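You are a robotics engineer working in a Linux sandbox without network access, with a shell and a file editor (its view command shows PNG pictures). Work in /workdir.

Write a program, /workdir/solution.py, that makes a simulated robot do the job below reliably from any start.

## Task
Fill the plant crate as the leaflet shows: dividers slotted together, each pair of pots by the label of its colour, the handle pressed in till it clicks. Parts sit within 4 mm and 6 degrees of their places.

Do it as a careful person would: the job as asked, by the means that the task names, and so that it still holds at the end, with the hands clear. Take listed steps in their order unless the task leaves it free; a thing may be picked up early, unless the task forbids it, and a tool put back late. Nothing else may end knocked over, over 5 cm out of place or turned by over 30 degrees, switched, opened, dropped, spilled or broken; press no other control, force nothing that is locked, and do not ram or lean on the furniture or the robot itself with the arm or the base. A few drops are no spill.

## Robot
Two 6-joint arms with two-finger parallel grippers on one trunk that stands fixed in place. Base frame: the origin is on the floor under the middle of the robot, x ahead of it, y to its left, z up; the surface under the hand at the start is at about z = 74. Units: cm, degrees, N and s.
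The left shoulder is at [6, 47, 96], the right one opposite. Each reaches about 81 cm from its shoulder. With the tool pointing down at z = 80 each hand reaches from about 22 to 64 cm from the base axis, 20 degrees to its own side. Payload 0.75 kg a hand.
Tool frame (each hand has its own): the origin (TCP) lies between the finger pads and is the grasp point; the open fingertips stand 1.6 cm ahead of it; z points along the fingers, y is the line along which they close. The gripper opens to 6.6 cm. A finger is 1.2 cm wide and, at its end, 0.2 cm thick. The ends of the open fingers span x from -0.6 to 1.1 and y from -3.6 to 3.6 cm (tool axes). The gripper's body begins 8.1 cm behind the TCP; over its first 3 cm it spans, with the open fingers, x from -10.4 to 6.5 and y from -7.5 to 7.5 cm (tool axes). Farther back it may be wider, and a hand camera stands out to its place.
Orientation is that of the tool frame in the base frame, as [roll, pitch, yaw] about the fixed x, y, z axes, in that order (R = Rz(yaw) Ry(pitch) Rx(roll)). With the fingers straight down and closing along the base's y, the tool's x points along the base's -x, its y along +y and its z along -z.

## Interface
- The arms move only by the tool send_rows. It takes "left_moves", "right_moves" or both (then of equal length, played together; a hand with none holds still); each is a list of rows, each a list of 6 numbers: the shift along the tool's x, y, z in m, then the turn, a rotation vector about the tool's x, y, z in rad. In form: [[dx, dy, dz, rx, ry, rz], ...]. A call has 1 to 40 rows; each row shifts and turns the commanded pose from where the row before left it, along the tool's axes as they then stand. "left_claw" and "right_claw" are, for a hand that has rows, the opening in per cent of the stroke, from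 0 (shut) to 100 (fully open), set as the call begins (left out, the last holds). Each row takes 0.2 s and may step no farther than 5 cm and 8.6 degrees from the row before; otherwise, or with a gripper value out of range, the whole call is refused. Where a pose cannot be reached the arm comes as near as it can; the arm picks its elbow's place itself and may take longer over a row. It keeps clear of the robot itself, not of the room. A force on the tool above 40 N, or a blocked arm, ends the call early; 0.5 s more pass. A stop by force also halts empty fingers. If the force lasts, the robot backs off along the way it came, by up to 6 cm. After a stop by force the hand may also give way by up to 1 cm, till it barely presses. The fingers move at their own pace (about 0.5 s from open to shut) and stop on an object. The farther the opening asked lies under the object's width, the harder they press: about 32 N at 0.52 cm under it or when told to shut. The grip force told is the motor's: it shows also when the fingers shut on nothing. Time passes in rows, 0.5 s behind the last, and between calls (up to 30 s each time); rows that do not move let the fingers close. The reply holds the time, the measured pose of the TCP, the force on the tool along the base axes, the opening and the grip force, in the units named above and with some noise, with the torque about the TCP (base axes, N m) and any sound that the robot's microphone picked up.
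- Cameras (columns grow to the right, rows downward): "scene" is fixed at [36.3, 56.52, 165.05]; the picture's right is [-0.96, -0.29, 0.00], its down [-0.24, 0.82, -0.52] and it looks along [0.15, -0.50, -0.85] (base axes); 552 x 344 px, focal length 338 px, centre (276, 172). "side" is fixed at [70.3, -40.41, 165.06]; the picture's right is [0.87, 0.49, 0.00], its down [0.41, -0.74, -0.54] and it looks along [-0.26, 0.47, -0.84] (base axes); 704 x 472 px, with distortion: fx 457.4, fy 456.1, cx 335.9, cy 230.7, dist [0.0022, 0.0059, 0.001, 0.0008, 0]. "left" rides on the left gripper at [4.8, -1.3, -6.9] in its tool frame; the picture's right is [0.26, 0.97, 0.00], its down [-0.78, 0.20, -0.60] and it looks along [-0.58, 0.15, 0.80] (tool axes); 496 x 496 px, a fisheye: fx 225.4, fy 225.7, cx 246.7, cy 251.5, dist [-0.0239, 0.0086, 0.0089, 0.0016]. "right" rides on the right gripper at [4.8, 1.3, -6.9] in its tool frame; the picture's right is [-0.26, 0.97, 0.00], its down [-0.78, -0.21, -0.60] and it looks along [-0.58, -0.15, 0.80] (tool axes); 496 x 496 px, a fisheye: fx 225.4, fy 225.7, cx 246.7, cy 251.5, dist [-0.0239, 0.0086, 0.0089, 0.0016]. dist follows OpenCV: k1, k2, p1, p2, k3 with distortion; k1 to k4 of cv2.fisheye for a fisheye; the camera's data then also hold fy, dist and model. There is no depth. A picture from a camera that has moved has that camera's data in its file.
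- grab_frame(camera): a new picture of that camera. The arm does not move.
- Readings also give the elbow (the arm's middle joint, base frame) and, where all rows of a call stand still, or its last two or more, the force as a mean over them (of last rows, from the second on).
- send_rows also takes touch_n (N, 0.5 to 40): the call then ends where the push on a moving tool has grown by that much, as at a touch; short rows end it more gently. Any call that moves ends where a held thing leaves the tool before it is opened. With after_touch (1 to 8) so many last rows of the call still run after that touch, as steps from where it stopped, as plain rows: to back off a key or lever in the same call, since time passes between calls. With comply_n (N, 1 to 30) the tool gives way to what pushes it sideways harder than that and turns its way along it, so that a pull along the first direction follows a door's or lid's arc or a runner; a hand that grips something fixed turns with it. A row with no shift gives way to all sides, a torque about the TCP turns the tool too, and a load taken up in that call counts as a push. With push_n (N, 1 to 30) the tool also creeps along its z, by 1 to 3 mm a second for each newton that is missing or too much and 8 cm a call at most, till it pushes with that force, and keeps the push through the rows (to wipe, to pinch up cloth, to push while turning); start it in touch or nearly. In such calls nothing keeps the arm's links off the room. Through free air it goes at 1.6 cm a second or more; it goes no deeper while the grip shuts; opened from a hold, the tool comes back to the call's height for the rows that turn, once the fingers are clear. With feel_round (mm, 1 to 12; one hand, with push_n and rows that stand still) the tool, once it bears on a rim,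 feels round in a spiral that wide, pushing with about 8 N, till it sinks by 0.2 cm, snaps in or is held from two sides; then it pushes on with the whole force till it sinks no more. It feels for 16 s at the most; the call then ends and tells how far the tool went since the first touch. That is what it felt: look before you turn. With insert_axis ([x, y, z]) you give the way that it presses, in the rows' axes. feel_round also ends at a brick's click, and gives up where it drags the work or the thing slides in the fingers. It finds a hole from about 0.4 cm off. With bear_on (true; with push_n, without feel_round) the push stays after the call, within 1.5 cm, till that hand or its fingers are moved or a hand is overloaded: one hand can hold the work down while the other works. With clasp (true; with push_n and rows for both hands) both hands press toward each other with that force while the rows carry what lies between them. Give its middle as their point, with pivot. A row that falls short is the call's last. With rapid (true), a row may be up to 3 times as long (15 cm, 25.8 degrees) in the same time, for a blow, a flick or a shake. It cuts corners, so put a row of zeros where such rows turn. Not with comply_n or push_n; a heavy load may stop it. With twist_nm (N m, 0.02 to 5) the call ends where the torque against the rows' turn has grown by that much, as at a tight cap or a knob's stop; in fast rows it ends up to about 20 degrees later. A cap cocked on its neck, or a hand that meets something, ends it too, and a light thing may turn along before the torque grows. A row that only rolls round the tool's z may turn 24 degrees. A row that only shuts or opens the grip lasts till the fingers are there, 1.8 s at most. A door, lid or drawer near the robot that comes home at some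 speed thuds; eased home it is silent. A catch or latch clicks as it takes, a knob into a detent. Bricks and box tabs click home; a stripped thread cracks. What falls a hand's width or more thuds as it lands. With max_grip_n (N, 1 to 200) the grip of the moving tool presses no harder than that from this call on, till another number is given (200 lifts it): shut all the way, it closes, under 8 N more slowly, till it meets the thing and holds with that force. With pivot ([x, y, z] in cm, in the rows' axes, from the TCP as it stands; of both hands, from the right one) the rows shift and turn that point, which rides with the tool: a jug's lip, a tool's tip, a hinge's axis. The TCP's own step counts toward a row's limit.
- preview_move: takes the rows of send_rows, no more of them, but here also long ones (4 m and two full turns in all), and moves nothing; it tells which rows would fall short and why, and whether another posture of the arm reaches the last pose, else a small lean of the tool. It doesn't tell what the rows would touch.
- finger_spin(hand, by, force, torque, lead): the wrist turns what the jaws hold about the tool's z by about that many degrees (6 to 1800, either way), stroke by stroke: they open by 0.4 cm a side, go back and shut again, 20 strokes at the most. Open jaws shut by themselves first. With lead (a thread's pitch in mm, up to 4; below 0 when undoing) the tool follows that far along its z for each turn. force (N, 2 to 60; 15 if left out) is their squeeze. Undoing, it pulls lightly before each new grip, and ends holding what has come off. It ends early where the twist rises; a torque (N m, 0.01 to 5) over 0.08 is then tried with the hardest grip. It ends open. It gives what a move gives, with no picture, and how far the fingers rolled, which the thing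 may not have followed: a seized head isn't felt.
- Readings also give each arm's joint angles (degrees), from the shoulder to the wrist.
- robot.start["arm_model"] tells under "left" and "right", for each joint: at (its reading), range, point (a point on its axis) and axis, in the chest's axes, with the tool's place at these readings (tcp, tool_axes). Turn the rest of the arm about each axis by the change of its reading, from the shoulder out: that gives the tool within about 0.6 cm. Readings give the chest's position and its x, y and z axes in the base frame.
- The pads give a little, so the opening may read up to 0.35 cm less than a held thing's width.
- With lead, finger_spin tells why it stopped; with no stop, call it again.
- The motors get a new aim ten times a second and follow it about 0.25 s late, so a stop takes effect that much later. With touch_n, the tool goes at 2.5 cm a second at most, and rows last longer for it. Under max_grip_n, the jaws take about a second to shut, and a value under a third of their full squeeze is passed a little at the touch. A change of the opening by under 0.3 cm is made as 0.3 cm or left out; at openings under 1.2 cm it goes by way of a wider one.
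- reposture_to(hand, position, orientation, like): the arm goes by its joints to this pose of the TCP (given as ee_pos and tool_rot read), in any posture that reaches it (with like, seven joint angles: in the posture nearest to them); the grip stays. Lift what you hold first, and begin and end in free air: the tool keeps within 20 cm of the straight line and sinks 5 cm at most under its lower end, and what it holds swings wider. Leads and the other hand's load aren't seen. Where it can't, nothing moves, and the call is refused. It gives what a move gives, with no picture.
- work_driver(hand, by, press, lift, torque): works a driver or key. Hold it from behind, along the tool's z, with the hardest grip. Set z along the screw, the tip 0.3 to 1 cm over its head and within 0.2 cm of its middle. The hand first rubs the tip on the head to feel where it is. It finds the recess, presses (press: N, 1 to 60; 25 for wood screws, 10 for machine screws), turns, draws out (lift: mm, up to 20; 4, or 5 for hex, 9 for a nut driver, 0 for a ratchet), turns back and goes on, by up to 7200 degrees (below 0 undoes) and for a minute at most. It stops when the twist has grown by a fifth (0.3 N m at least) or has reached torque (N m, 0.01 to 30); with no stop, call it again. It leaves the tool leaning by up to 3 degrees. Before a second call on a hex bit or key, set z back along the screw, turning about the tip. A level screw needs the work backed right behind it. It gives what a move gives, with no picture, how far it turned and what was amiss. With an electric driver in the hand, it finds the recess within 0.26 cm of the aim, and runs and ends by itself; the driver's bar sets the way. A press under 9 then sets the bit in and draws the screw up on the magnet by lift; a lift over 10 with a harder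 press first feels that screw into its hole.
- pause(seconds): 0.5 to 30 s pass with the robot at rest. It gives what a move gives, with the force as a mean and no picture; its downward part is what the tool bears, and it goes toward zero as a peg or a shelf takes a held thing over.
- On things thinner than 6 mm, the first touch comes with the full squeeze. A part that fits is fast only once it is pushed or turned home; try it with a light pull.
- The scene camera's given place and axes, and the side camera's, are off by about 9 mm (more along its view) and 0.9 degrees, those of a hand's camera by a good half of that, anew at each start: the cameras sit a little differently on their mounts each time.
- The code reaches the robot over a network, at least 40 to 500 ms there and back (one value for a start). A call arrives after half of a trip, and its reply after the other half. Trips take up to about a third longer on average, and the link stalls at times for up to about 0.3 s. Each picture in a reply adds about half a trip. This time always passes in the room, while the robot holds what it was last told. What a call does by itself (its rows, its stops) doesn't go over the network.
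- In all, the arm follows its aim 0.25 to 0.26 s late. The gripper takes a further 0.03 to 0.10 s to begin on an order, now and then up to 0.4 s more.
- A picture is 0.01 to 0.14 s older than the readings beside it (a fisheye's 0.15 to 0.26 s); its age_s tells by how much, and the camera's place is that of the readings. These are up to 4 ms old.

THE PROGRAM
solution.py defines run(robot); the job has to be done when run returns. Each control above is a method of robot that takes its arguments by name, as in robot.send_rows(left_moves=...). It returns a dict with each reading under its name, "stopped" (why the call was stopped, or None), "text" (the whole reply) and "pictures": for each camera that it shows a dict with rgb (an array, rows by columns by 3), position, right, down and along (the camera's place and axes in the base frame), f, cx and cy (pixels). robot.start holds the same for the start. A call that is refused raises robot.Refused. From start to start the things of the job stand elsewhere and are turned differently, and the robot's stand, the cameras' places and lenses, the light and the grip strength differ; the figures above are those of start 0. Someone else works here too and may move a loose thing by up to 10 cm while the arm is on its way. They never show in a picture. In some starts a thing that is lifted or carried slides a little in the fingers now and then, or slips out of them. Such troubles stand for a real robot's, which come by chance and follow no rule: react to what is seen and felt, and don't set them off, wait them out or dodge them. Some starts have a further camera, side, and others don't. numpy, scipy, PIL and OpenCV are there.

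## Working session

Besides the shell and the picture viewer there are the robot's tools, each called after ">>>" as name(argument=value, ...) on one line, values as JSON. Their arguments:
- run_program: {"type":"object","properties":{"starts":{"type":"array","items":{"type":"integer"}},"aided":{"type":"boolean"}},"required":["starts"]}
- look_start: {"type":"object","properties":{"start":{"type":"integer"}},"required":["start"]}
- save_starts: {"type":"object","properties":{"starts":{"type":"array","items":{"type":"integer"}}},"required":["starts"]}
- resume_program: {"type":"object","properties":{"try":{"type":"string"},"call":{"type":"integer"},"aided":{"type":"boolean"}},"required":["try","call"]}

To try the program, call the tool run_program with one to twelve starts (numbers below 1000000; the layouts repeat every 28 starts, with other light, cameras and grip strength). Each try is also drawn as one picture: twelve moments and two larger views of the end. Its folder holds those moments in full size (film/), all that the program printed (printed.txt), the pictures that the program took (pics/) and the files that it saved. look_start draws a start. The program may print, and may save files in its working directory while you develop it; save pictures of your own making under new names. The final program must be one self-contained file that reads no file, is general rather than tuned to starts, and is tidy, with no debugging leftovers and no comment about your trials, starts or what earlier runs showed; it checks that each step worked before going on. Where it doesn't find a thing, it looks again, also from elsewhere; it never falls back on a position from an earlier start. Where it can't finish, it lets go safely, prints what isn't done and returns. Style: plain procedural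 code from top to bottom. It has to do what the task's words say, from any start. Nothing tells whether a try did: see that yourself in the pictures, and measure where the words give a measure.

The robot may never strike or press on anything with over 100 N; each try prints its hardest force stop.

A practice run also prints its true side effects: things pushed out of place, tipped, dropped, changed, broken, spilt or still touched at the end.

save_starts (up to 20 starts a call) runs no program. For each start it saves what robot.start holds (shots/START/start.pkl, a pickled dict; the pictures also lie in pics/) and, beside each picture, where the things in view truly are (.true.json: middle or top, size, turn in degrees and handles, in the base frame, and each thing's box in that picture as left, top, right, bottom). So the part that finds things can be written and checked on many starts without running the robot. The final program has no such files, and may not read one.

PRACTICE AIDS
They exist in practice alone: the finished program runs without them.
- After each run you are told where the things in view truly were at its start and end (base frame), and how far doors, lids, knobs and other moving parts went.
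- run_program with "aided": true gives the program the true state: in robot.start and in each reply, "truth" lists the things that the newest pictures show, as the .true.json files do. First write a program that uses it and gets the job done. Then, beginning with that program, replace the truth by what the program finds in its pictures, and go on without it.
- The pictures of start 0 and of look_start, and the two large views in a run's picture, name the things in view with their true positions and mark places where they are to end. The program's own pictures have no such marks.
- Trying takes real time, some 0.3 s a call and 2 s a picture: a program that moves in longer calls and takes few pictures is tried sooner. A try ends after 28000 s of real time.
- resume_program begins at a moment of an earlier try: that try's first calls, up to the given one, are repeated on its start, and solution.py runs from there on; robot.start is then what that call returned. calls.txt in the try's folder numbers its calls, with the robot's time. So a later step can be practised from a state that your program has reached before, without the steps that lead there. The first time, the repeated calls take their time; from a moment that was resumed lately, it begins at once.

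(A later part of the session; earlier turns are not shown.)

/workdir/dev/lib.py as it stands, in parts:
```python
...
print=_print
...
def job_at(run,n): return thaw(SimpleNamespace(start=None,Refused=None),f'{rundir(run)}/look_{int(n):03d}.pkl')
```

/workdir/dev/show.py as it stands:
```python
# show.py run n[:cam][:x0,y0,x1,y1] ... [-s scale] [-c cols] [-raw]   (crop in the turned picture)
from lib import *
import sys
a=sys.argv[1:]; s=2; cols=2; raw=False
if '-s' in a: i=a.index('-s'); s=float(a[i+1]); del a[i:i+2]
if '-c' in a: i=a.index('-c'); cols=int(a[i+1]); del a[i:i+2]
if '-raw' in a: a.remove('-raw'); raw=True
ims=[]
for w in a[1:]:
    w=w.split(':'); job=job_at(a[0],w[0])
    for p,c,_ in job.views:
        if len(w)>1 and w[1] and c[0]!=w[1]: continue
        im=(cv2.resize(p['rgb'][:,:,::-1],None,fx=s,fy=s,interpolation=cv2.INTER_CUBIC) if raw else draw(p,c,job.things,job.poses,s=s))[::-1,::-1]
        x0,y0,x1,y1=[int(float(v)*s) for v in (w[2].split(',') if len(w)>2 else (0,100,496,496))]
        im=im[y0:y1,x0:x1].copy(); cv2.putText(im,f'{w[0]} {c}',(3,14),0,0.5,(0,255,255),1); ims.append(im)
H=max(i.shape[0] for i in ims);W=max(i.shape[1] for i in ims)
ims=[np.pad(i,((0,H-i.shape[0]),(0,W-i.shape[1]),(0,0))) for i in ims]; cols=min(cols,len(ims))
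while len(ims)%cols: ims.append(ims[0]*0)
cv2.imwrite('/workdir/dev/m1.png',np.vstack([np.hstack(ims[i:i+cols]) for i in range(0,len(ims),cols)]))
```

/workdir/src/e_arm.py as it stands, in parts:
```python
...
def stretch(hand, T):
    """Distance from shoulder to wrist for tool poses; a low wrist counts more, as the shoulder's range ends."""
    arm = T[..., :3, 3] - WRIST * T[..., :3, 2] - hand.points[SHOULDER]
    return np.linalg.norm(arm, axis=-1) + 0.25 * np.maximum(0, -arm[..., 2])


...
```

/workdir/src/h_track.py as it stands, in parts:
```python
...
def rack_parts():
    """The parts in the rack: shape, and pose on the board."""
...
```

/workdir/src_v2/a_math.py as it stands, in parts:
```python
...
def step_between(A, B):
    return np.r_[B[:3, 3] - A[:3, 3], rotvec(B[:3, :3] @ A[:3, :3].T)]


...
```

>>> run_program(starts=[0,14,26,4,12,21], aided=true)

```text
start 0: the program ran to its end; ended at 594 s after 312 calls; force stops 0; side effects: none; picture: runs/028_start0/film.png
truly, at the start (base frame, cm): short divider middle [44.5, 33.3, 76.8], turned -90.0 degrees; short divider middle [48.5, 33.3, 76.8], turned -90.0 degrees; long divider middle [52.5, 33.3, 76.8], turned -90.0 degrees; potted purple pup middle [58.3, -21.3, 78.3], turned 169.0 degrees; potted purple pup middle [38.8, -33.4, 78.3], turned -112.0 degrees; purple label middle [36.5, 25.8, 79.8], turned -90.0 degrees; potted green pup middle [35.6, 2.8, 78.3], turned 161.0 degrees; potted green pup middle [52.1, -30.1, 78.3], turned -109.0 degrees; green label middle [36.5, 40.8, 79.8], turned -90.0 degrees; potted yellow pup middle [34.3, -11.2, 78.3], turned -84.0 degrees; potted yellow pup middle [48.0, -14.1, 78.3], turned 111.0 degrees; yellow label middle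 [36.5, 33.3, 79.8], turned -90.0 degrees; crate handle middle [60.3, 33.3, 82.4], turned -90.0 degrees; blue potting board middle [47.5, 4.8, 76.1], turned -90.0 degrees; plant crate middle [52.0, 4.8, 77.1], turned -90.0 degrees
truly, at the end (base frame, cm): short divider middle [38.8, -1.2, 77.1], turned 5.0 degrees; short divider middle [38.3, 5.4, 77.1], turned 5.0 degrees; long divider middle [38.6, 2.0, 77.1], turned -85.0 degrees; potted purple pup middle [41.3, 9.0, 78.9], turned -162.0 degrees; potted purple pup middle [34.8, 8.6, 78.9], turned -73.0 degrees; purple label middle [44.9, 9.2, 80.1], turned -85.0 degrees; potted green pup middle [41.8, 2.3, 78.9], turned 155.0 degrees; potted green pup middle [35.3, 1.8, 78.9], turned -70.0 degrees; green label middle [45.3, 2.6, 80.1], turned -85.0 degrees; potted yellow pup middle [35.7, -4.7, 78.9], turned -80.0 degrees; potted yellow pup middle [42.4, -4.3, 78.9], turned 123.0 degrees; yellow label middle [46.0, -4.0, 80.1], turned -85.0 degrees; crate handle middle [38.5, 2.1, 83.6], turned -86.0 degrees; plant crate middle [38.5, 2.1, 77.1], turned -85.0 degrees; blue potting board middle [47.5, 4.8, 76.1], turned -90.0 degrees

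start 14: the program ran to its end; ended at 638 s after 371 calls; force stops 0; side effects: none; picture: runs/028_start14/film.png
truly, at the start (base frame, cm): short divider middle [44.5, 28.3, 76.8], turned -90.0 degrees; short divider middle [48.5, 28.3, 76.8], turned -90.0 degrees; long divider middle [52.5, 28.3, 76.8], turned -90.0 degrees; potted purple pup middle [50.7, -25.0, 78.3], turned -54.0 degrees; potted purple pup middle [34.6, -27.2, 78.3], turned 32.0 degrees; purple label middle [36.5, 20.8, 79.8], turned -90.0 degrees; potted green pup middle [36.0, -17.0, 78.3], turned 112.0 degrees; potted green pup middle [59.0, -30.8, 78.3], turned -20.0 degrees; green label middle [36.5, 35.8, 79.8], turned -90.0 degrees; potted yellow pup middle [41.6, -46.4, 76.2], turned 4.0 degrees; potted yellow pup middle [58.2, -39.2, 78.3], turned 51.0 degrees; yellow label middle [36.5, 28.3, 79.8], turned -90.0 degrees; crate handle middle [60.3, 28.3, 82.4], turned -90.0 degrees; blue potting board middle [47.5, -0.2, 76.1], turned -90.0 degrees; plant crate middle [52.0, -0.2, 77.1], turned -90.0 degrees
truly, at the end (base frame, cm): short divider middle [39.1, -2.1, 77.1], turned 3.0 degrees; short divider middle [38.7, 4.5, 77.1], turned 3.0 degrees; long divider middle [38.9, 1.1, 77.1], turned -87.0 degrees; potted purple pup middle [41.7, 8.1, 78.9], turned -22.0 degrees; potted purple pup middle [35.1, 7.7, 78.9], turned 60.0 degrees; purple label middle [45.4, 8.2, 80.1], turned -87.0 degrees; potted green pup middle [35.6, 1.2, 78.9], turned 125.0 degrees; potted green pup middle [42.1, 1.6, 78.9], turned 16.0 degrees; green label middle [45.8, 1.5, 80.1], turned -87.0 degrees; potted yellow pup middle [35.8, -5.4, 78.9], turned 127.0 degrees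; potted yellow pup middle [42.4, -5.0, 78.9], turned 92.0 degrees; yellow label middle [46.2, -5.1, 80.1], turned -87.0 degrees; crate handle middle [38.8, 1.2, 83.6], turned -87.0 degrees; plant crate middle [38.8, 1.2, 77.1], turned -87.0 degrees; blue potting board middle [47.6, -0.2, 76.1], turned -90.0 degrees

start 26: the program ran to its end; ended at 1121 s after 667 calls; force stops 8, the hardest at 40 N; side effects: crate handle is still touched; picture: runs/028_start26/film.png
truly, at the start (base frame, cm): short divider middle [44.5, 33.3, 76.8], turned -90.0 degrees; short divider middle [48.5, 33.3, 76.8], turned -90.0 degrees; long divider middle [52.5, 33.3, 76.8], turned -90.0 degrees; potted purple pup middle [54.7, -23.3, 78.3], turned -176.0 degrees; potted purple pup middle [45.7, -41.1, 76.2], turned 178.0 degrees; purple label middle [36.5, 25.8, 79.8], turned -90.0 degrees; potted green pup middle [37.0, 1.3, 78.3], turned 110.0 degrees; potted green pup middle [53.7, -32.2, 78.3], turned -94.0 degrees; green label middle [36.5, 40.8, 79.8], turned -90.0 degrees; potted yellow pup middle [34.6, -32.2, 78.3], turned -71.0 degrees; potted yellow pup middle [34.5, -19.3, 78.3], turned -12.0 degrees; yellow label middle [36.5, 33.3, 79.8], turned -90.0 degrees; crate handle middle [60.3, 33.3, 82.4], turned -90.0 degrees; blue potting board middle [47.5, 4.8, 76.1], turned -90.0 degrees; plant crate middle [52.0, 4.8, 77.1], turned -90.0 degrees
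truly, at the end (base frame, cm): short divider middle [26.8, -24.4, 77.1], turned -2.0 degrees; short divider middle [27.1, -17.8, 77.1], turned -2.0 degrees; long divider middle [26.9, -21.1, 77.1], turned -92.0 degrees; potted purple pup middle [23.8, -14.4, 78.9], turned -144.0 degrees; potted purple pup middle [30.5, -14.5, 78.9], turned -74.0 degrees; purple label middle [34.2, -14.7, 80.1], turned -92.0 degrees; potted green pup middle [23.7, -20.8, 78.9], turned 109.0 degrees; potted green pup middle [30.2, -21.2, 78.9], turned -59.0 degrees; green label middle [33.8, -21.3, 80.1], turned -92.0 degrees; potted yellow pup middle [30.1, -27.6, 78.9], turned -52.0 degrees; potted yellow pup middle [23.6, -27.2, 78.9], turned -3.0 degrees; yellow label middle [33.6, -27.9, 80.1], turned -92.0 degrees; crate handle middle [25.4, -8.1, 82.6], turned -64.0 degrees; plant crate middle [26.9, -21.1, 77.1], turned -92.0 degrees; blue potting board middle [35.7, -17.9, 76.1], turned -91.0 degrees
Stopped, as the handle is not where it was. Not done: handle, pressing the handle home.

start 4: the program ran to its end; ended at 205 s after 118 calls; force stops 0; side effects: none; picture: runs/028_start4/film.png
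truly, at the start (base frame, cm): short divider middle [49.5, 23.3, 76.8], turned -90.0 degrees; short divider middle [53.5, 23.3, 76.8], turned -90.0 degrees; long divider middle [57.5, 23.3, 76.8], turned -90.0 degrees; potted purple pup middle [66.6, -37.1, 78.3], turned 29.0 degrees; potted purple pup middle [52.2, -47.4, 78.3], turned 117.0 degrees; purple label middle [41.5, 15.8, 79.8], turned -90.0 degrees; potted green pup middle [45.2, -31.4, 78.3], turned 143.0 degrees; potted green pup middle [57.4, -39.9, 78.3], turned -84.0 degrees; green label middle [41.5, 30.8, 79.8], turned -90.0 degrees; potted yellow pup middle [43.0, -16.2, 78.3], turned -81.0 degrees; potted yellow pup middle [45.0, -44.7, 78.3], turned -83.0 degrees; yellow label middle [41.5, 23.3, 79.8], turned -90.0 degrees; crate handle middle [65.3, 23.3, 82.4], turned -90.0 degrees; blue potting board middle [52.5, -5.2, 76.1], turned -90.0 degrees; plant crate middle [57.0, -5.2, 77.1], turned -90.0 degrees
truly, at the end (base frame, cm): short divider middle [49.9, -2.9, 77.1], turned 0.0 degrees; short divider middle [49.9, 3.7, 77.1], turned 0.0 degrees; long divider middle [50.0, 0.3, 77.1], turned -90.0 degrees; potted purple pup middle [53.3, 6.8, 78.9], turned 98.0 degrees; potted purple pup middle [52.2, -47.4, 78.3], turned 117.0 degrees; purple label middle [41.3, 16.1, 79.8], turned -90.0 degrees; potted green pup middle [45.2, -31.4, 78.3], turned 143.0 degrees; potted green pup middle [57.4, -39.9, 78.3], turned -84.0 degrees; green label middle [41.5, 30.8, 79.8], turned -90.0 degrees; potted yellow pup middle [43.0, -16.2, 78.3], turned -81.0 degrees; potted yellow pup middle [45.0, -44.7, 78.3], turned -83.0 degrees; yellow label middle [41.5, 23.3, 79.8], turned -90.0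 degrees; crate handle middle [65.3, 23.3, 82.4], turned -90.0 degrees; blue potting board middle [52.5, -5.2, 76.1], turned -90.0 degrees; plant crate middle [49.9, 0.4, 77.1], turned -90.0 degrees
Stopped, as a pot lies where the hand can't stand it up. Not done: purple pot, purple pot, green pot, green pot, yellow pot, yellow pot, centring the pots, yellow label, green label, purple label, handle, pressing the handle home.

start 12: the program ran to its end; ended at 301 s after 162 calls; force stops 1, the hardest at 40 N; side effects: none; picture: runs/028_start12/film.png
truly, at the start (base frame, cm): short divider middle [39.5, 38.3, 76.8], turned -90.0 degrees; short divider middle [43.5, 38.3, 76.8], turned -90.0 degrees; long divider middle [47.5, 38.3, 76.8], turned -90.0 degrees; potted purple pup middle [53.0, -25.5, 78.3], turned -4.0 degrees; potted purple pup middle [28.1, -8.6, 78.3], turned -30.0 degrees; purple label middle [31.5, 30.8, 79.8], turned -90.0 degrees; potted green pup middle [29.1, 19.5, 78.3], turned -25.0 degrees; potted green pup middle [53.0, -16.5, 78.3], turned 113.0 degrees; green label middle [31.5, 45.8, 79.8], turned -90.0 degrees; potted yellow pup middle [44.2, -10.7, 78.3], turned 43.0 degrees; potted yellow pup middle [29.5, -27.5, 78.3], turned -102.0 degrees; yellow label middle [31.5, 38.3, 79.8], turned -90.0 degrees; crate handle middle [55.3, 38.3, 82.4], turned -90.0 degrees; plant crate middle [47.0, 9.8, 77.1], turned -90.0 degrees; blue potting board middle [42.5, 9.8, 76.1], turned -90.0 degrees; crate leaflet middle [71.9, 20.6, 87.3], turned -87.0 degrees
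truly, at the end (base frame, cm): short divider middle [37.0, -1.5, 77.1], turned 1.0 degrees; short divider middle [37.0, 5.1, 77.1], turned 1.0 degrees; long divider middle [37.0, 1.7, 77.1], turned -89.0 degrees; potted purple pup middle [40.2, 8.4, 78.9], turned 30.0 degrees; potted purple pup middle [33.8, 8.6, 78.9], turned -28.0 degrees; purple label middle [31.5, 30.8, 79.8], turned -90.0 degrees; potted green pup middle [35.6, 22.6, 78.3], turned -10.0 degrees; potted green pup middle [53.0, -16.5, 78.3], turned 113.0 degrees; green label middle [31.5, 45.8, 79.8], turned -90.0 degrees; potted yellow pup middle [44.0, -16.2, 78.3], turned 38.0 degrees; potted yellow pup middle [29.5, -27.5, 78.3], turned -102.0 degrees; yellow label middle [31.5, 38.3, 79.8], turned -90.0 degrees; crate handle middle [55.3, 38.3, 82.4], turned -90.0 degrees; blue potting board middle [42.5, 9.8, 76.1], turned -90.0 degrees; plant crate middle [37.0, 1.8, 77.1], turned -89.0 degrees; crate leaflet middle [71.9, 20.6, 87.3], turned -87.0 degrees
Stopped, as the fingers missed the pot 4. Not done: green pot, green pot, yellow pot, yellow pot, centring the pots, yellow label, green label, purple label, handle, pressing the handle home.

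start 21: the program ran to its end; ended at 488 s after 304 calls; force stops 0; side effects: none; picture: runs/028_start21/film.png
truly, at the start (base frame, cm): short divider middle [39.5, 28.3, 76.8], turned -90.0 degrees; short divider middle [43.5, 28.3, 76.8], turned -90.0 degrees; long divider middle [47.5, 28.3, 76.8], turned -90.0 degrees; potted purple pup middle [47.2, -37.5, 78.3], turned -51.0 degrees; potted purple pup middle [28.7, -30.5, 78.3], turned 93.0 degrees; purple label middle [31.5, 20.8, 79.8], turned -90.0 degrees; potted green pup middle [28.6, -2.1, 78.3], turned -116.0 degrees; potted green pup middle [57.4, -31.8, 78.3], turned -50.0 degrees; green label middle [31.5, 35.8, 79.8], turned -90.0 degrees; potted yellow pup middle [39.4, -32.3, 78.3], turned -118.0 degrees; potted yellow pup middle [30.6, -9.4, 78.3], turned 113.0 degrees; yellow label middle [31.5, 28.3, 79.8], turned -90.0 degrees; crate handle middle [55.3, 28.3, 82.4], turned -90.0 degrees; blue potting board middle [42.5, -0.2, 76.1], turned -90.0 degrees; plant crate middle [47.0, -0.2, 77.1], turned -90.0 degrees
truly, at the end (base frame, cm): short divider middle [37.5, -2.1, 77.1], turned -1.0 degrees; short divider middle [37.6, 4.5, 77.1], turned -1.0 degrees; long divider middle [37.6, 1.1, 77.1], turned -91.0 degrees; potted purple pup middle [40.9, 7.8, 78.9], turned -7.0 degrees; potted purple pup middle [34.3, 7.8, 78.9], turned 119.0 degrees; purple label middle [44.6, 7.7, 80.1], turned -91.0 degrees; potted green pup middle [41.0, 1.3, 78.9], turned -125.0 degrees; potted green pup middle [34.3, 1.4, 78.9], turned -7.0 degrees; green label middle [44.5, 1.1, 80.1], turned -91.0 degrees; potted yellow pup middle [34.2, -5.2, 78.9], turned -86.0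 degrees; potted yellow pup middle [40.8, -5.3, 78.9], turned 106.0 degrees; yellow label middle [44.5, -5.5, 80.1], turned -91.0 degrees; crate handle middle [37.6, 1.2, 83.6], turned -91.0 degrees; plant crate middle [37.6, 1.2, 77.1], turned -91.0 degrees; blue potting board middle [42.5, -0.2, 76.1], turned -90.0 degrees; crate leaflet middle [76.0, -1.7, 87.3], turned -83.0 degrees
```

```bash
cd /workdir; cat > dev/sum.sh <<'E'
#!/bin/sh
# sum.sh run : the unusual lines of each log
for d in /workdir/runs/$1*; do echo "== $(basename $d)"; grep -E "TROUBLE|SLIDE|STOP|KEY|CRATE|Stopped|held\?|^pots" $d/log.txt | grep -v "heard snap" | cut -c1-${2:-140} | head -${3:-30}; done
E
chmod +x dev/sum.sh; dev/sum.sh 028 130 26
```

```text
== 028_start0
   SLIDE second short divider [-0.27  1.41  1.07] [-0.11  4.67  0.07]
   held? (1,) 0.46
   held? (3, 1) 0.44
   SLIDE long divider [0.1  1.09 3.35] [-0.03  5.13  0.16]
   held? (1,) 0.5
   held? (3, 1) 0.49
   held? (8, 2.5) 0.47
   held? (1,) 0.49
   held? (3, 1) 0.49
   held? (8, 2.5) 0.64
   SLIDE pot 6 [ 1.14 -0.16  3.38] [ 0.05 -1.22  0.  ]
   held? (1,) 0.4
   held? (3, 1) 0.43
   held? (8, 2.5) 0.58
TROUBLE 164 a pot stands off the middle of its cell
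pots [np.float64(1.7), np.float64(2.1), np.float64(1.4), np.float64(0.3), np.float64(1.3), np.float64(0.2)]
   SLIDE label 2 [-0.03 -0.83 -0.32] [ 0.6  -2.6   0.03]
   SLIDE label 2 [-0.18  0.51  0.08] [-0.06  2.92  0.07]
== 028_start12
TROUBLE 140 the pot 4 is not where it was
  KEY 143 right hand out of reach, approached as far as the arm can row 4 (row 4: joint 2 at its end (1 is at the shoulder); short
TROUBLE 145 the fingers missed the pot 4
  KEY 148 right hand out of reach, approached as far as the arm can row 4 (row 4: joint 2 at its end (1 is at the shoulder); short
  STOP 150 stopped in row 3 (right hand): the force on the tool passed its limit at 40 N (the readings are from after the stop); t
  KEY 150 stops so far 1, the hardest at 40 N
  KEY 150 stopped in row 3 (right hand) the force on the tool passed its limit at 40 N (the readings are from after the stop); the
TROUBLE 150 the fingers missed the pot 4
  KEY 151 stops so far 1, the hardest at 40 N
  KEY 153 right hand out of reach, approached as far as the arm can row 4 (row 4: joint 2 at its end (1 is at the shoulder); short
  KEY 153 stops so far 1, the hardest at 40 N
  KEY 154 stops so far 1, the hardest at 40 N
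  KEY 155 stops so far 1, the hardest at 40 N
TROUBLE 155 the fingers missed the pot 4
  KEY 156 stops so far 1, the hardest at 40 N
  KEY 158 right hand out of reach, approached as far as the arm can row 4 (row 4: joint 2 at its end (1 is at the shoulder); short
  KEY 158 stops so far 1, the hardest at 40 N
  KEY 159 stops so far 1, the hardest at 40 N
  KEY 160 stops so far 1, the hardest at 40 N
TROUBLE 160 the fingers missed the pot 4
Stopped, as the fingers missed the pot 4. Not done: green pot, green pot, yellow pot, yellow pot, centring the pots, yellow label,
  KEY 161 stops so far 1, the hardest at 40 N
  KEY 162 stops so far 1, the hardest at 40 N
== 028_start14
   SLIDE long divider [-0.24 -1.18  1.06] [-0.05 -2.9  -0.13]
   held? (1,) 0.49
   held? (3, 1) 0.49
   held? (8, 2.5) 0.23
   held? (1,) 0.5
   held? (3, 1) 0.54
   held? (8, 2.5) 0.23
   SLIDE pot 5 [3.91 0.02 0.61] [ 0.07  0.47 -0.01]
   held? (1,) 0.49
   held? (3, 1) 0.52
   held? (8, 2.5) 0.54
pots [np.float64(1.9), np.float64(0.8), np.float64(1.4), np.float64(1.1), np.float64(2.5), np.float64(1.7)]
TROUBLE 250 the label 3 doesn't go in
TROUBLE 304 the label 1 doesn't go in
== 028_start21
pots [np.float64(1.0), np.float64(0.2), np.float64(0.6), np.float64(0.8), np.float64(1.3), np.float64(1.3)]
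== 028_start26
TROUBLE 103 the pot 5 is not where it was
   held? (1,) 0.51
   held? (3, 1) 0.51
   held? (8, 2.5) 0.5
pots [np.float64(0.8), np.float64(0.9), np.float64(1.0), np.float64(1.8), np.float64(1.1), np.float64(2.5)]
TROUBLE 254 the label 2 doesn't go in
TROUBLE 360 the label 1 doesn't go in
TROUBLE 393 the label 1 doesn't go in
  STOP 441 stopped in row 7 (left hand): the force on the tool passed its limit at 40 N (the readings are from after the stop); th
  KEY 441 stops so far 1, the hardest at 40 N
  KEY 441 stopped in row 7 (left hand) the force on the tool passed its limit at 40 N (the readings are from after the stop); the 
   held? (1,) 0.26
   held? (3, 1) 0.24
   held? (8, 2.5) 0.5
   SLIDE handle [-0.19  1.22  0.96] [-11.3   -1.4   -0.61]
  STOP 444 stopped in row 4 (left hand): the force on the tool passed its limit at 40 N (the readings are from after the stop); th
  KEY 444 stops so far 2, the hardest at 40 N
  KEY 444 stopped in row 4 (left hand) the force on the tool passed its limit at 40 N (the readings are from after the stop); the 
   held? (1,) 0.42
   held? (3, 1) 0.31
   held? (8, 2.5) 0.33
   SLIDE handle [ 0.19 -0.71  2.05] [-1.56  2.65 -0.37]
  STOP 447 stopped in row 9 (left hand): the force on the tool passed its limit at 40 N (the readings are from after the stop); th
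  KEY 447 stops so far 3, the hardest at 40 N
  KEY 447 stopped in row 9 (left hand) the force on the tool passed its limit at 40 N (the readings are from after the stop); the 
   held? (1,) 0.3
== 028_start4
   SLIDE first short divider [-0.07  0.44 -1.19] [ 0.35 -2.8  -0.13]
   SLIDE first short divider [-0.08  0.46  0.85] [0.08 2.72 0.  ]
   held? (1,) 0.4
   held? (3, 1) 0.44
   held? (8, 2.5) 0.37
   SLIDE long divider [-0.29  1.15 -2.73] [0.31 4.08 0.29]
TROUBLE 102 a pot stands off the middle of its cell
TROUBLE 104 the pot 6 is not where it was
TROUBLE 116 a pot lies where the hand can't stand it up
TROUBLE 116 a pot lies where the hand can't stand it up
TROUBLE 116 a pot lies where the hand can't stand it up
Stopped, as a pot lies where the hand can't stand it up. Not done: purple pot, purple pot, green pot, green pot, yellow pot, yello
```

```bash
cd /workdir; sed -i 's/grep -v "heard snap"/grep -vE "heard snap|stops so far|KEY.*stopped in"/' dev/sum.sh; awk '/STEP 16/,/STOP 444/' runs/028_start26/log.txt | cut -c1-170 | head -20; cd dev; ls ../runs/028_start26 | grep -A8 look_42 | tail -12
```

```text
STEP 16 purple label checkpoint 432
  look 434 l:board 180/256 l:handl 180/221
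   grasp miss [-1.05  1.71  0.7   0.14  0.3   0.5 ]
   gap 1.72
  look 439 l:board 83/106 l:handl 60/77
  STOP 441 stopped in row 7 (left hand): the force on the tool passed its limit at 40 N (the readings are from after the stop); the commanded pose is now the measured one
  KEY 441 stops so far 1, the hardest at 40 N
  KEY 441 stopped in row 7 (left hand) the force on the tool passed its limit at 40 N (the readings are from after the stop); the commanded pose is now the measured one
   held? (1,) 0.26
   held? (3, 1) 0.24
   held? (8, 2.5) 0.5
   SLIDE handle [-0.19  1.22  0.96] [-11.3   -1.4   -0.61]
  look 443 l:board 66/231 l:handl 47/100 r:board 34/125 r:crate 82/150 r:handl 58/156
checkpoint 443
  STOP 444 stopped in row 4 (left hand): the force on the tool passed its limit at 40 N (the readings are from after the stop); the commanded pose is now the measured one
look_422.pkl
look_425.pkl
look_428.pkl
look_432.pkl
look_434.pkl
look_439.pkl
look_443.pkl
look_446.pkl
look_449.pkl
look_452.pkl
look_457.pkl
```

View /workdir/runs/028_start26/film.png

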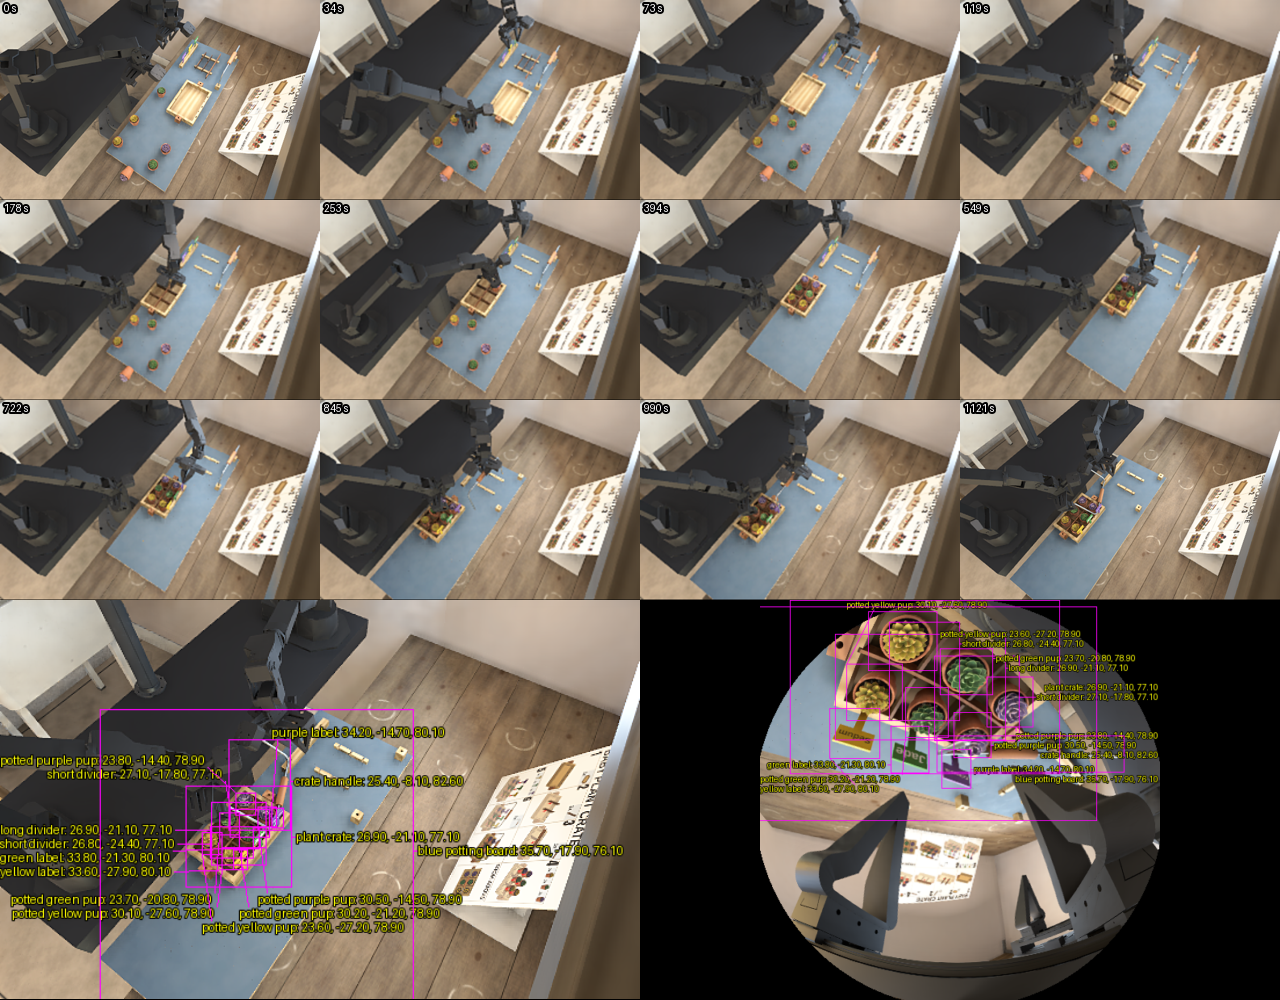

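```bash
cd /workdir/dev; python3 show.py 028_26 439:l:0,0,496,496 443::0,0,496,496 -s 1.1 -c 3; python3 - <<'E'
from lib import *
for n in (434,439,443):
    j=job_at('028_26',n); L=j.hands[0]; print(n,L.read[:3,3],np.degrees(L.joints),'stretch',stretch(L,L.read),'handle',step_between(j.poses['board']@rack_parts()['handle'][1],j.poses['handle'])*MM, 'trim',np.degrees(L.trim))
E
sed -n 434,444p ../runs/028_start26/calls.txt
```

```text
434 [58.91 33.38 92.8 ] [ 18.5  31.4  71.4 -12.4  64.5 -67.4] stretch 52.43933258322719 handle [ 0.11  0.29 -0.03  0.03 -1.52  0.01] trim [-0.5  -0.52  0.17  0.24  0.53 -0.41]
439 [60.01 34.06 88.27] [ 17.4  34.8  74.8 -13.3  56.1 -66.5] stretch 51.52308080261707 handle [ 1.23 -0.31  2.13 -0.01 -2.06  0.04] trim [-0.45 -0.27 -0.1   0.41  0.07 -0.5 ]
443 [58.05 32.99 92.97] [ 19.6  35.4  63.3 -12.6  76.4 -67.4] stretch 54.46195633014893 handle [-11.78  -8.56  47.9    2.08  -4.78   0.01] trim [-0.45 -0.43 -0.26  0.25  0.08 -0.51]
434 778.1 s grab_frame
435 781.1 s send_rows
436 783.0 s send_rows
437 784.9 s send_rows
438 786.2 s send_rows
439 786.4 s grab_frame
440 789.1 s send_rows
441 791.1 s send_rows
442 791.4 s grab_frame
443 791.7 s grab_frame
444 793.7 s send_rows
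```

View /workdir/dev/m1.png

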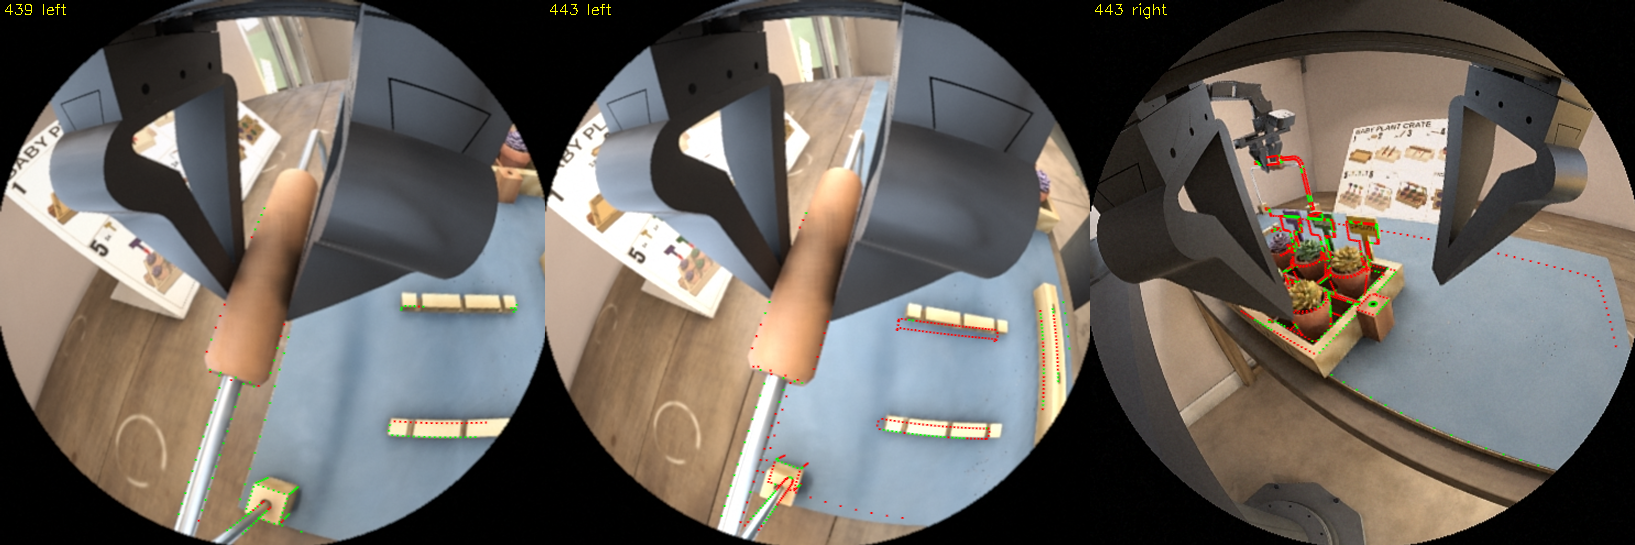

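```bash
cd /workdir; for s in 14 26 0 21; do echo == $s; awk '/STEP 13/,/STEP 16/' runs/028_start$s/log.txt | grep -E "hover|entered|lowered|seated" | sed 's/  */ /g' | tr '\n' ' ' | sed 's/hover/\nh/g; s/entered/e/g; s/lowered/l/g' | cut -c1-150; done
```

```text
== 14
 
h [1.8 0.1 5.95]  e [ -0.46 0.02 -10.77]  l [ 0.69 -1.51 0.82] label 2 seated [ 0.44 -1.71 0.39 -0.5 -0.1 -0.17]  
h [2.56 1.77 5.61]  e [ 2.71 -3.31 0.65]  
h [ 2.28 -0.5 6.64]  e [ 2.42 -3.63 0.84]  
h [2.96 1.06 6.73]  e [ 2.68 -3.02 0.56]  
h [2.99 0.56 5.91]  e [ 2.45 -3.33 0.86]  
h [2.04 0.26 6.72]  e [ 2.24 -3.37 0.68]  
h [2.08 0.19 7.81]  e [ 0.53 -0.98 -12.73]  l [ 0.92 -1.1 0.56] label 3 seated [ 0.51 -1.25 0.5 -0.33 -2.17 0.29]  
h [3.69 0.6 6.64]  e [ 3.64 -1.77 0.15]  
h [2.36 0.23 5.61]  e [ 2.24 -4.19 0.31]  
h [0.5 2.29 6.62]  e [ 3.67 -3.19 1.02]  
h [3.56 1.1 6.4 ]  e [ 2.58 -3.22 0.72]  
h [0.98 2.37 5.98]  e [ 2.28 -3.33 1.43]  
h [2.52 1.17 7.36]  e [ 3.93 -3.16 0.72]  
h [ 3.34 -0.27 6.53]  e [ 2.09 -3.55 0.57]  
h [2.06 1.39 5.86]  e [ -0.83 -0.53 -11.58]  l [ 0.24 -1.6 0.88] label 1 seated [ 0.34 -1.67 0.3 -0.41 -1.55 -0.38] 
== 26
 
h [2.41 0.61 6.38]  e [ 2.91 -2.28 0.23]  
h [1.51 0.23 7.64]  e [ 3.64 -4.04 0.31]  
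h [ 2.33 -0.67 4.71]  e [ 2.77 -3.36 0.14]  
h [3.2 0.34 4.54]  e [ 2.35 -1.77 0.2 ]  
h [3.71 1.98 7.05]  e [ 2.53 -1.44 0.21]  
h [ 3.52 -1.8 6.51]  e [ 2.14 -3.18 0.23]  
h [ 3.85 -0.36 6.89]  e [ 3.17 -3.4 0.22]  
h [3.21 0.29 6.67]  e [ -0.52 -0.3 -12.22]  l [ 1.03 -1.69 0.67] label 2 seated [ 0.5 -1.78 0.37 -0.62 -0.46 0.1 ]  
h [ 1.13 -1.49 5.31]  e [ 2.94 -0.88 0.29]  
h [ 3.7 -0.67 5.34]  e [ 3.88 -2.55 0.48]  
h [ 2.99 -0.33 6.03]  e [ 4.32 -2.93 0.7 ]  
h [2.49 1.58 6.28]  e [ -0.26 -0.11 -13.62]  l [ 1.11 -1.36 0.96] label 3 seated [ 1.11 -1.47 0.59 -0.51 -1.94 0.93]  
h [ 4.72 -0.14 7.82]  e [ 2.76 -4.52 0.24]  
h [3.26 2.35 6.1 ]  e [ 4.06 -3.14 0.15]  
h [ 3.02 -0.04 6.78]  e [ 4.33 -3.15 0.19]  
h [2.77 2.12 5.08]  e [ 4.95 -1.62 0.07]  
h [ 3.25 -0.32 5.6 ]  e [ 5.24 -3.33 0.08]  
h [2.05 0.42 5.86]  e [ 5.01 -1.39 0.02]  
h [ 3.11 -0.18 6.06]  e [ 2.72 -2.89 -0.02]  
h [ 2.12 -1.3 7.41]  e [ 2.97 -3.24 -0. ]  
h [3.68 1.85 5.65]  e [ 5.1 -2.12 0. ]  
h [3.85 0.41 7.83]  e [ 2.97 -3.56 0.12]  
h [ 3.71 -0.47 5.87]  e [ 2.84 -3.47 0.13]  
h [3.19 0.96 6.76]  e [ 2.47 -4.26 0.28]  
h [1.92 0.93 6.56]  e [ 3.07 -4.36 0.4 ]  
h [ 2.16 -2.59 8.03]  e [ 3.9 -2.28 0.38]  
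h [ 2.72 -1.29 5.79]  e [ -0.65 -0.28 -10.1 ]  l [ 0.83 -1.13 0.79] label 1 seated [ 0.45 -1.19 0.14 -0.21 -0.04 0.22] 
== 0
 
h [0.22 0.17 5.73]  e [ -0.31 -0.48 -10.15]  l [ 0.98 -0.99 1.34] label 2 seated [ 0.63 -1.14 0.28 -0.2 -0.24 -0.13]  
h [-0.2 1.4 5.92]  e [ 3.01 -1.61 -0.25]  
h [ 0.99 -0.2 4.81]  e [ -0.43 0.34 -12.55]  l [ 0.69 -0.86 0.42] label 3 seated [ 0.27 -1.05 -0.16 -0.06 -1.67 0.42]  
h [ 1.42 -0.6 5.5 ]  e [ 3.25 -2.49 -0.08]  
h [ 2.74 -0.02 5.53]  e [ -0.99 0.06 -11.12]  l [ 0.29 -0.25 1.17] label 1 seated [ 0.01 -0.34 -0.37 0.42 -1.76 0.48] 
== 21
 
h [-0. -1.59 7.77]  e [ -1.02 -0.33 -11.7 ]  l [-0.46 -1.77 0.95] label 2 seated [ 0.22 -1.63 0.48 -0.72 0.06 -0.36]  
h [ 0.13 -2.38 6.71]  e [ -0.61 -0.08 -11.15]  l [ 0.81 -1.79 1.69] label 3 seated [ 0.45 -1.95 0.09 -0.64 -0.15 -0.22]  
h [ 2.42 -0.46 7.7 ]  e [ -0.62 -0.54 -12.74]  l [ 1.26 -1.83 1.26] label 1 seated [ 0.65 -2.02 -0.33 -0.58 -1.11 0.08] 
```

```bash
cd /workdir; grep -E "crate at" runs/028*/log.txt | cut -c10-; awk '/STEP 6/,/TROUBLE 116/' runs/028_start4/log.txt | cut -c1-150 | head -32; awk '/STEP 8/,/TROUBLE 150/' runs/028_start12/log.txt | cut -c1-220; cd dev;  python3 show.py 028_4 102 104 -s 1.6
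```

```text
start0/log.txt:crate at [ 0.34  0.31  0.   -0.   -0.    0.56] 0.6333333333333333 0.6666666666666666
start12/log.txt:crate at [-0.08  0.08  0.    0.   -0.    0.74] 0.6 0.6
start14/log.txt:crate at [ 0.35 -0.09  0.   -0.   -0.   -0.23] 0.6 0.6333333333333333
start21/log.txt:crate at [ 0.46  0.11  0.   -0.   -0.    0.12] 0.6 0.6333333333333333
start26/log.txt:crate at [ 0.04  0.09  0.   -0.   -0.    0.46] 0.6666666666666666 0.7
start4/log.txt:crate at [ 0.01 -0.06  0.    0.   -0.   -0.16] 1.3235294117647058 1.3235294117647058
STEP 6 making way for the pots checkpoint 87
  look 89 r:board 17/17 r:pot 70/80
   grasp miss [-0.12 -0.19 -0.44 -0.14 -0.13  0.23]
   gap 4.43
  look 92 r:board 16/16 r:pot 55/72
  look 94 r:board 160/198 r:crate 126/134 r:pot 41/72
  look 98 r:board 87/99 r:crate 105/105 r:pot 41/70
   pot over [-1.21  1.05  5.57]
  look 102 r:board 233/286 r:crate 146/153 r:pot 27/77
pot 6 seated [-3.79 -6.34  5.82  0.32 -0.46 -0.16]
TROUBLE 102 a pot stands off the middle of its cell
checkpoint 102
  look 104 r:board 226/270 r:crate 165/174 r:pot 22/65
TROUBLE 104 the pot 6 is not where it was
checkpoint 104
  pot? [ 6. 18.] 0.24 0.43 [ 5.3  17.17  2.06] 0.18
  look 106 r:board 93/94 r:crate 128/136
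  look 108 r:board 39/40
  look 110 r:board 141/144 r:crate 214/226
  look 112 l:board 209/276 l:crate 329/341
  pot? [-1. 12.] 0.42 0.35 [-0.44 11.57  2.03] 0.18
  look 114 r:board 91/97 r:crate 191/198
  look 116 l:board 267/346 l:crate 175/189
  pot? [-1. 13.] 0.26 0.46 [-0.43 13.34  2.02] 0.18
pot 6 [-1.83 14.99  1.62] 0.18 [27.  0.  0.]
TROUBLE 116 a pot lies where the hand can't stand it up
STEP 8 purple pot checkpoint 138
  look 140 r:board 244/314 r:crate 108/109 r:pot 13/82
TROUBLE 140 the pot 4 is not where it was
checkpoint 140
  pot? [-9. 11.] 0.59 0.76 [-6.83 13.1   2.14] 1.0
pot 4 [-6.83 13.11 -0.06] 1.0 [ 0. 83.  0.]
  look 142 r:board 235/292 r:crate 56/61 r:pot 63/82
  KEY 143 right hand out of reach, approached as far as the arm can row 4 (row 4: joint 2 at its end (1 is at the shoulder); short by 0.5 cm and 0.0 degrees)
   grasp miss [ -7.39 -14.82  15.19   0.11  -0.21   0.09]
TROUBLE 145 the fingers missed the pot 4
checkpoint 145
  look 147 r:board 253/318 r:crate 51/58 r:pot 67/82
  KEY 148 right hand out of reach, approached as far as the arm can row 4 (row 4: joint 2 at its end (1 is at the shoulder); short by 0.5 cm and 0.0 degrees)
   grasp miss [ -7.68 -10.96  22.81   0.96  -0.18  -0.06]
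  STOP 150 stopped in row 3 (right hand): the force on the tool passed its limit at 40 N (the readings are from after the stop); the commanded pose is now the measured one
  KEY 150 stops so far 1, the hardest at 40 N
  KEY 150 stopped in row 3 (right hand) the force on the tool passed its limit at 40 N (the readings are from after the stop); the commanded pose is now the measured one
TROUBLE 150 the fingers missed the pot 4
```

View /workdir/dev/m1.png

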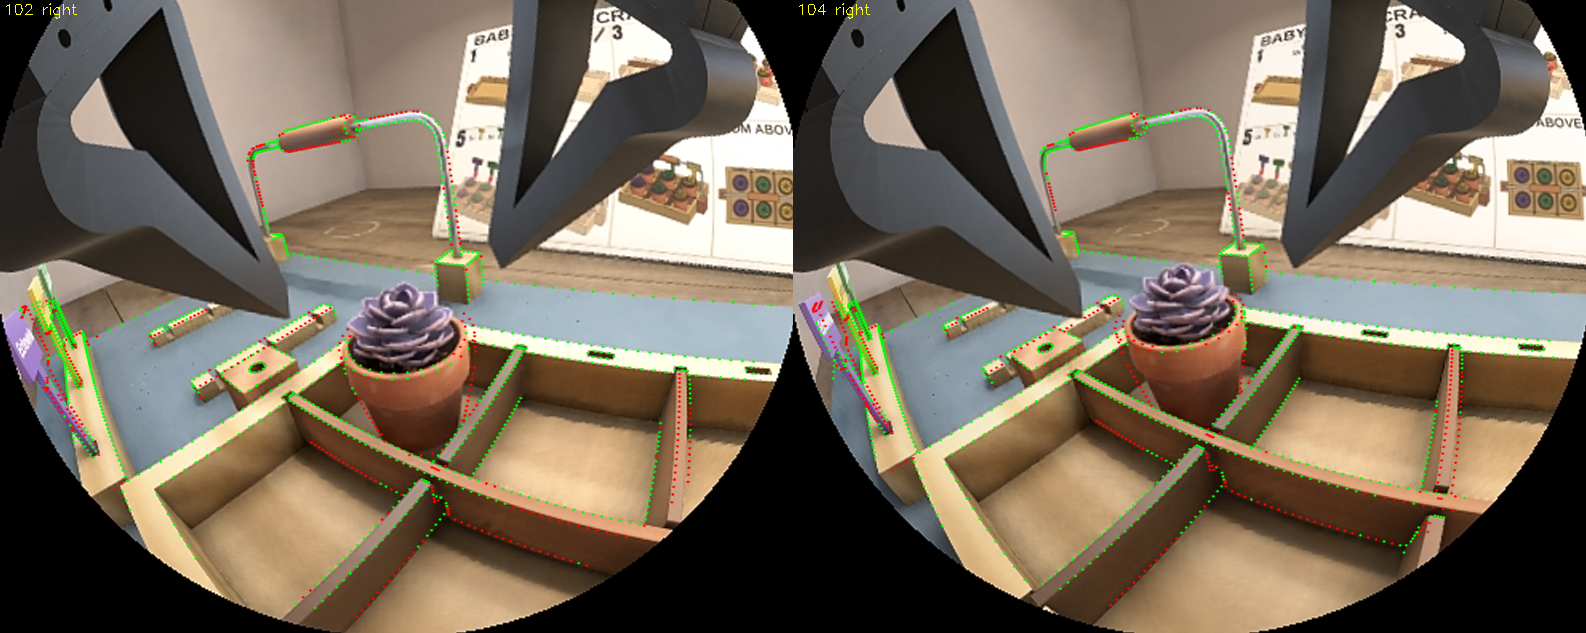

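```bash
cd /workdir; grep -B8 -A3 "TROUBLE 164" runs/028_start0/log.txt | cut -c1-120; grep -B8 "SLIDE pot 6" runs/028_start0/log.txt | cut -c1-120; cd dev; python3 show.py 028_0 $(grep -B12 "SLIDE pot 6" ../runs/028_start0/log.txt | grep look | awk '{print $2"::110,170,400,460"}' | tail -1) $(grep -A12 "SLIDE pot 6" ../runs/028_start0/log.txt | grep look | awk '{print $2"::110,170,400,460"}' | head -3) -s 2.6 -c 2
```

```text
   grasp miss [-0.72 -0.14  0.56 -0.17 -0.02  0.11]
   gap 4.44
  look 155 r:board 15/15 r:pot 57/73
  look 157 r:board 170/224 r:crate 199/203 r:pot 51/73
  look 160 r:board 163/223 r:crate 134/140 r:pot 44/73
   pot over [ 0.48 -0.64  3.88]
  look 164 r:board 197/259 r:crate 233/237 r:pot 55/79
pot 3 seated [ 2.03  1.99  0.4   0.1  -0.24 -0.09]
TROUBLE 164 a pot stands off the middle of its cell
checkpoint 164
  look 166 r:board 199/258 r:crate 232/236 r:pot 56/79
   grasp miss [ 0.    0.28  0.87  0.11 -0.15 -0.17]
STEP 7 purple pot checkpoint 123
  look 125 r:board 52/52 r:pot 71/80
   grasp miss [ 1.98  0.63  1.46 -0.01 -0.22 -0.24]
   gap 4.42
  look 128 r:board 24/24 r:pot 53/73
   held? (1,) 0.49
   held? (3, 1) 0.49
   held? (8, 2.5) 0.64
   SLIDE pot 6 [ 1.14 -0.16  3.38] [ 0.05 -1.22  0.  ]
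```

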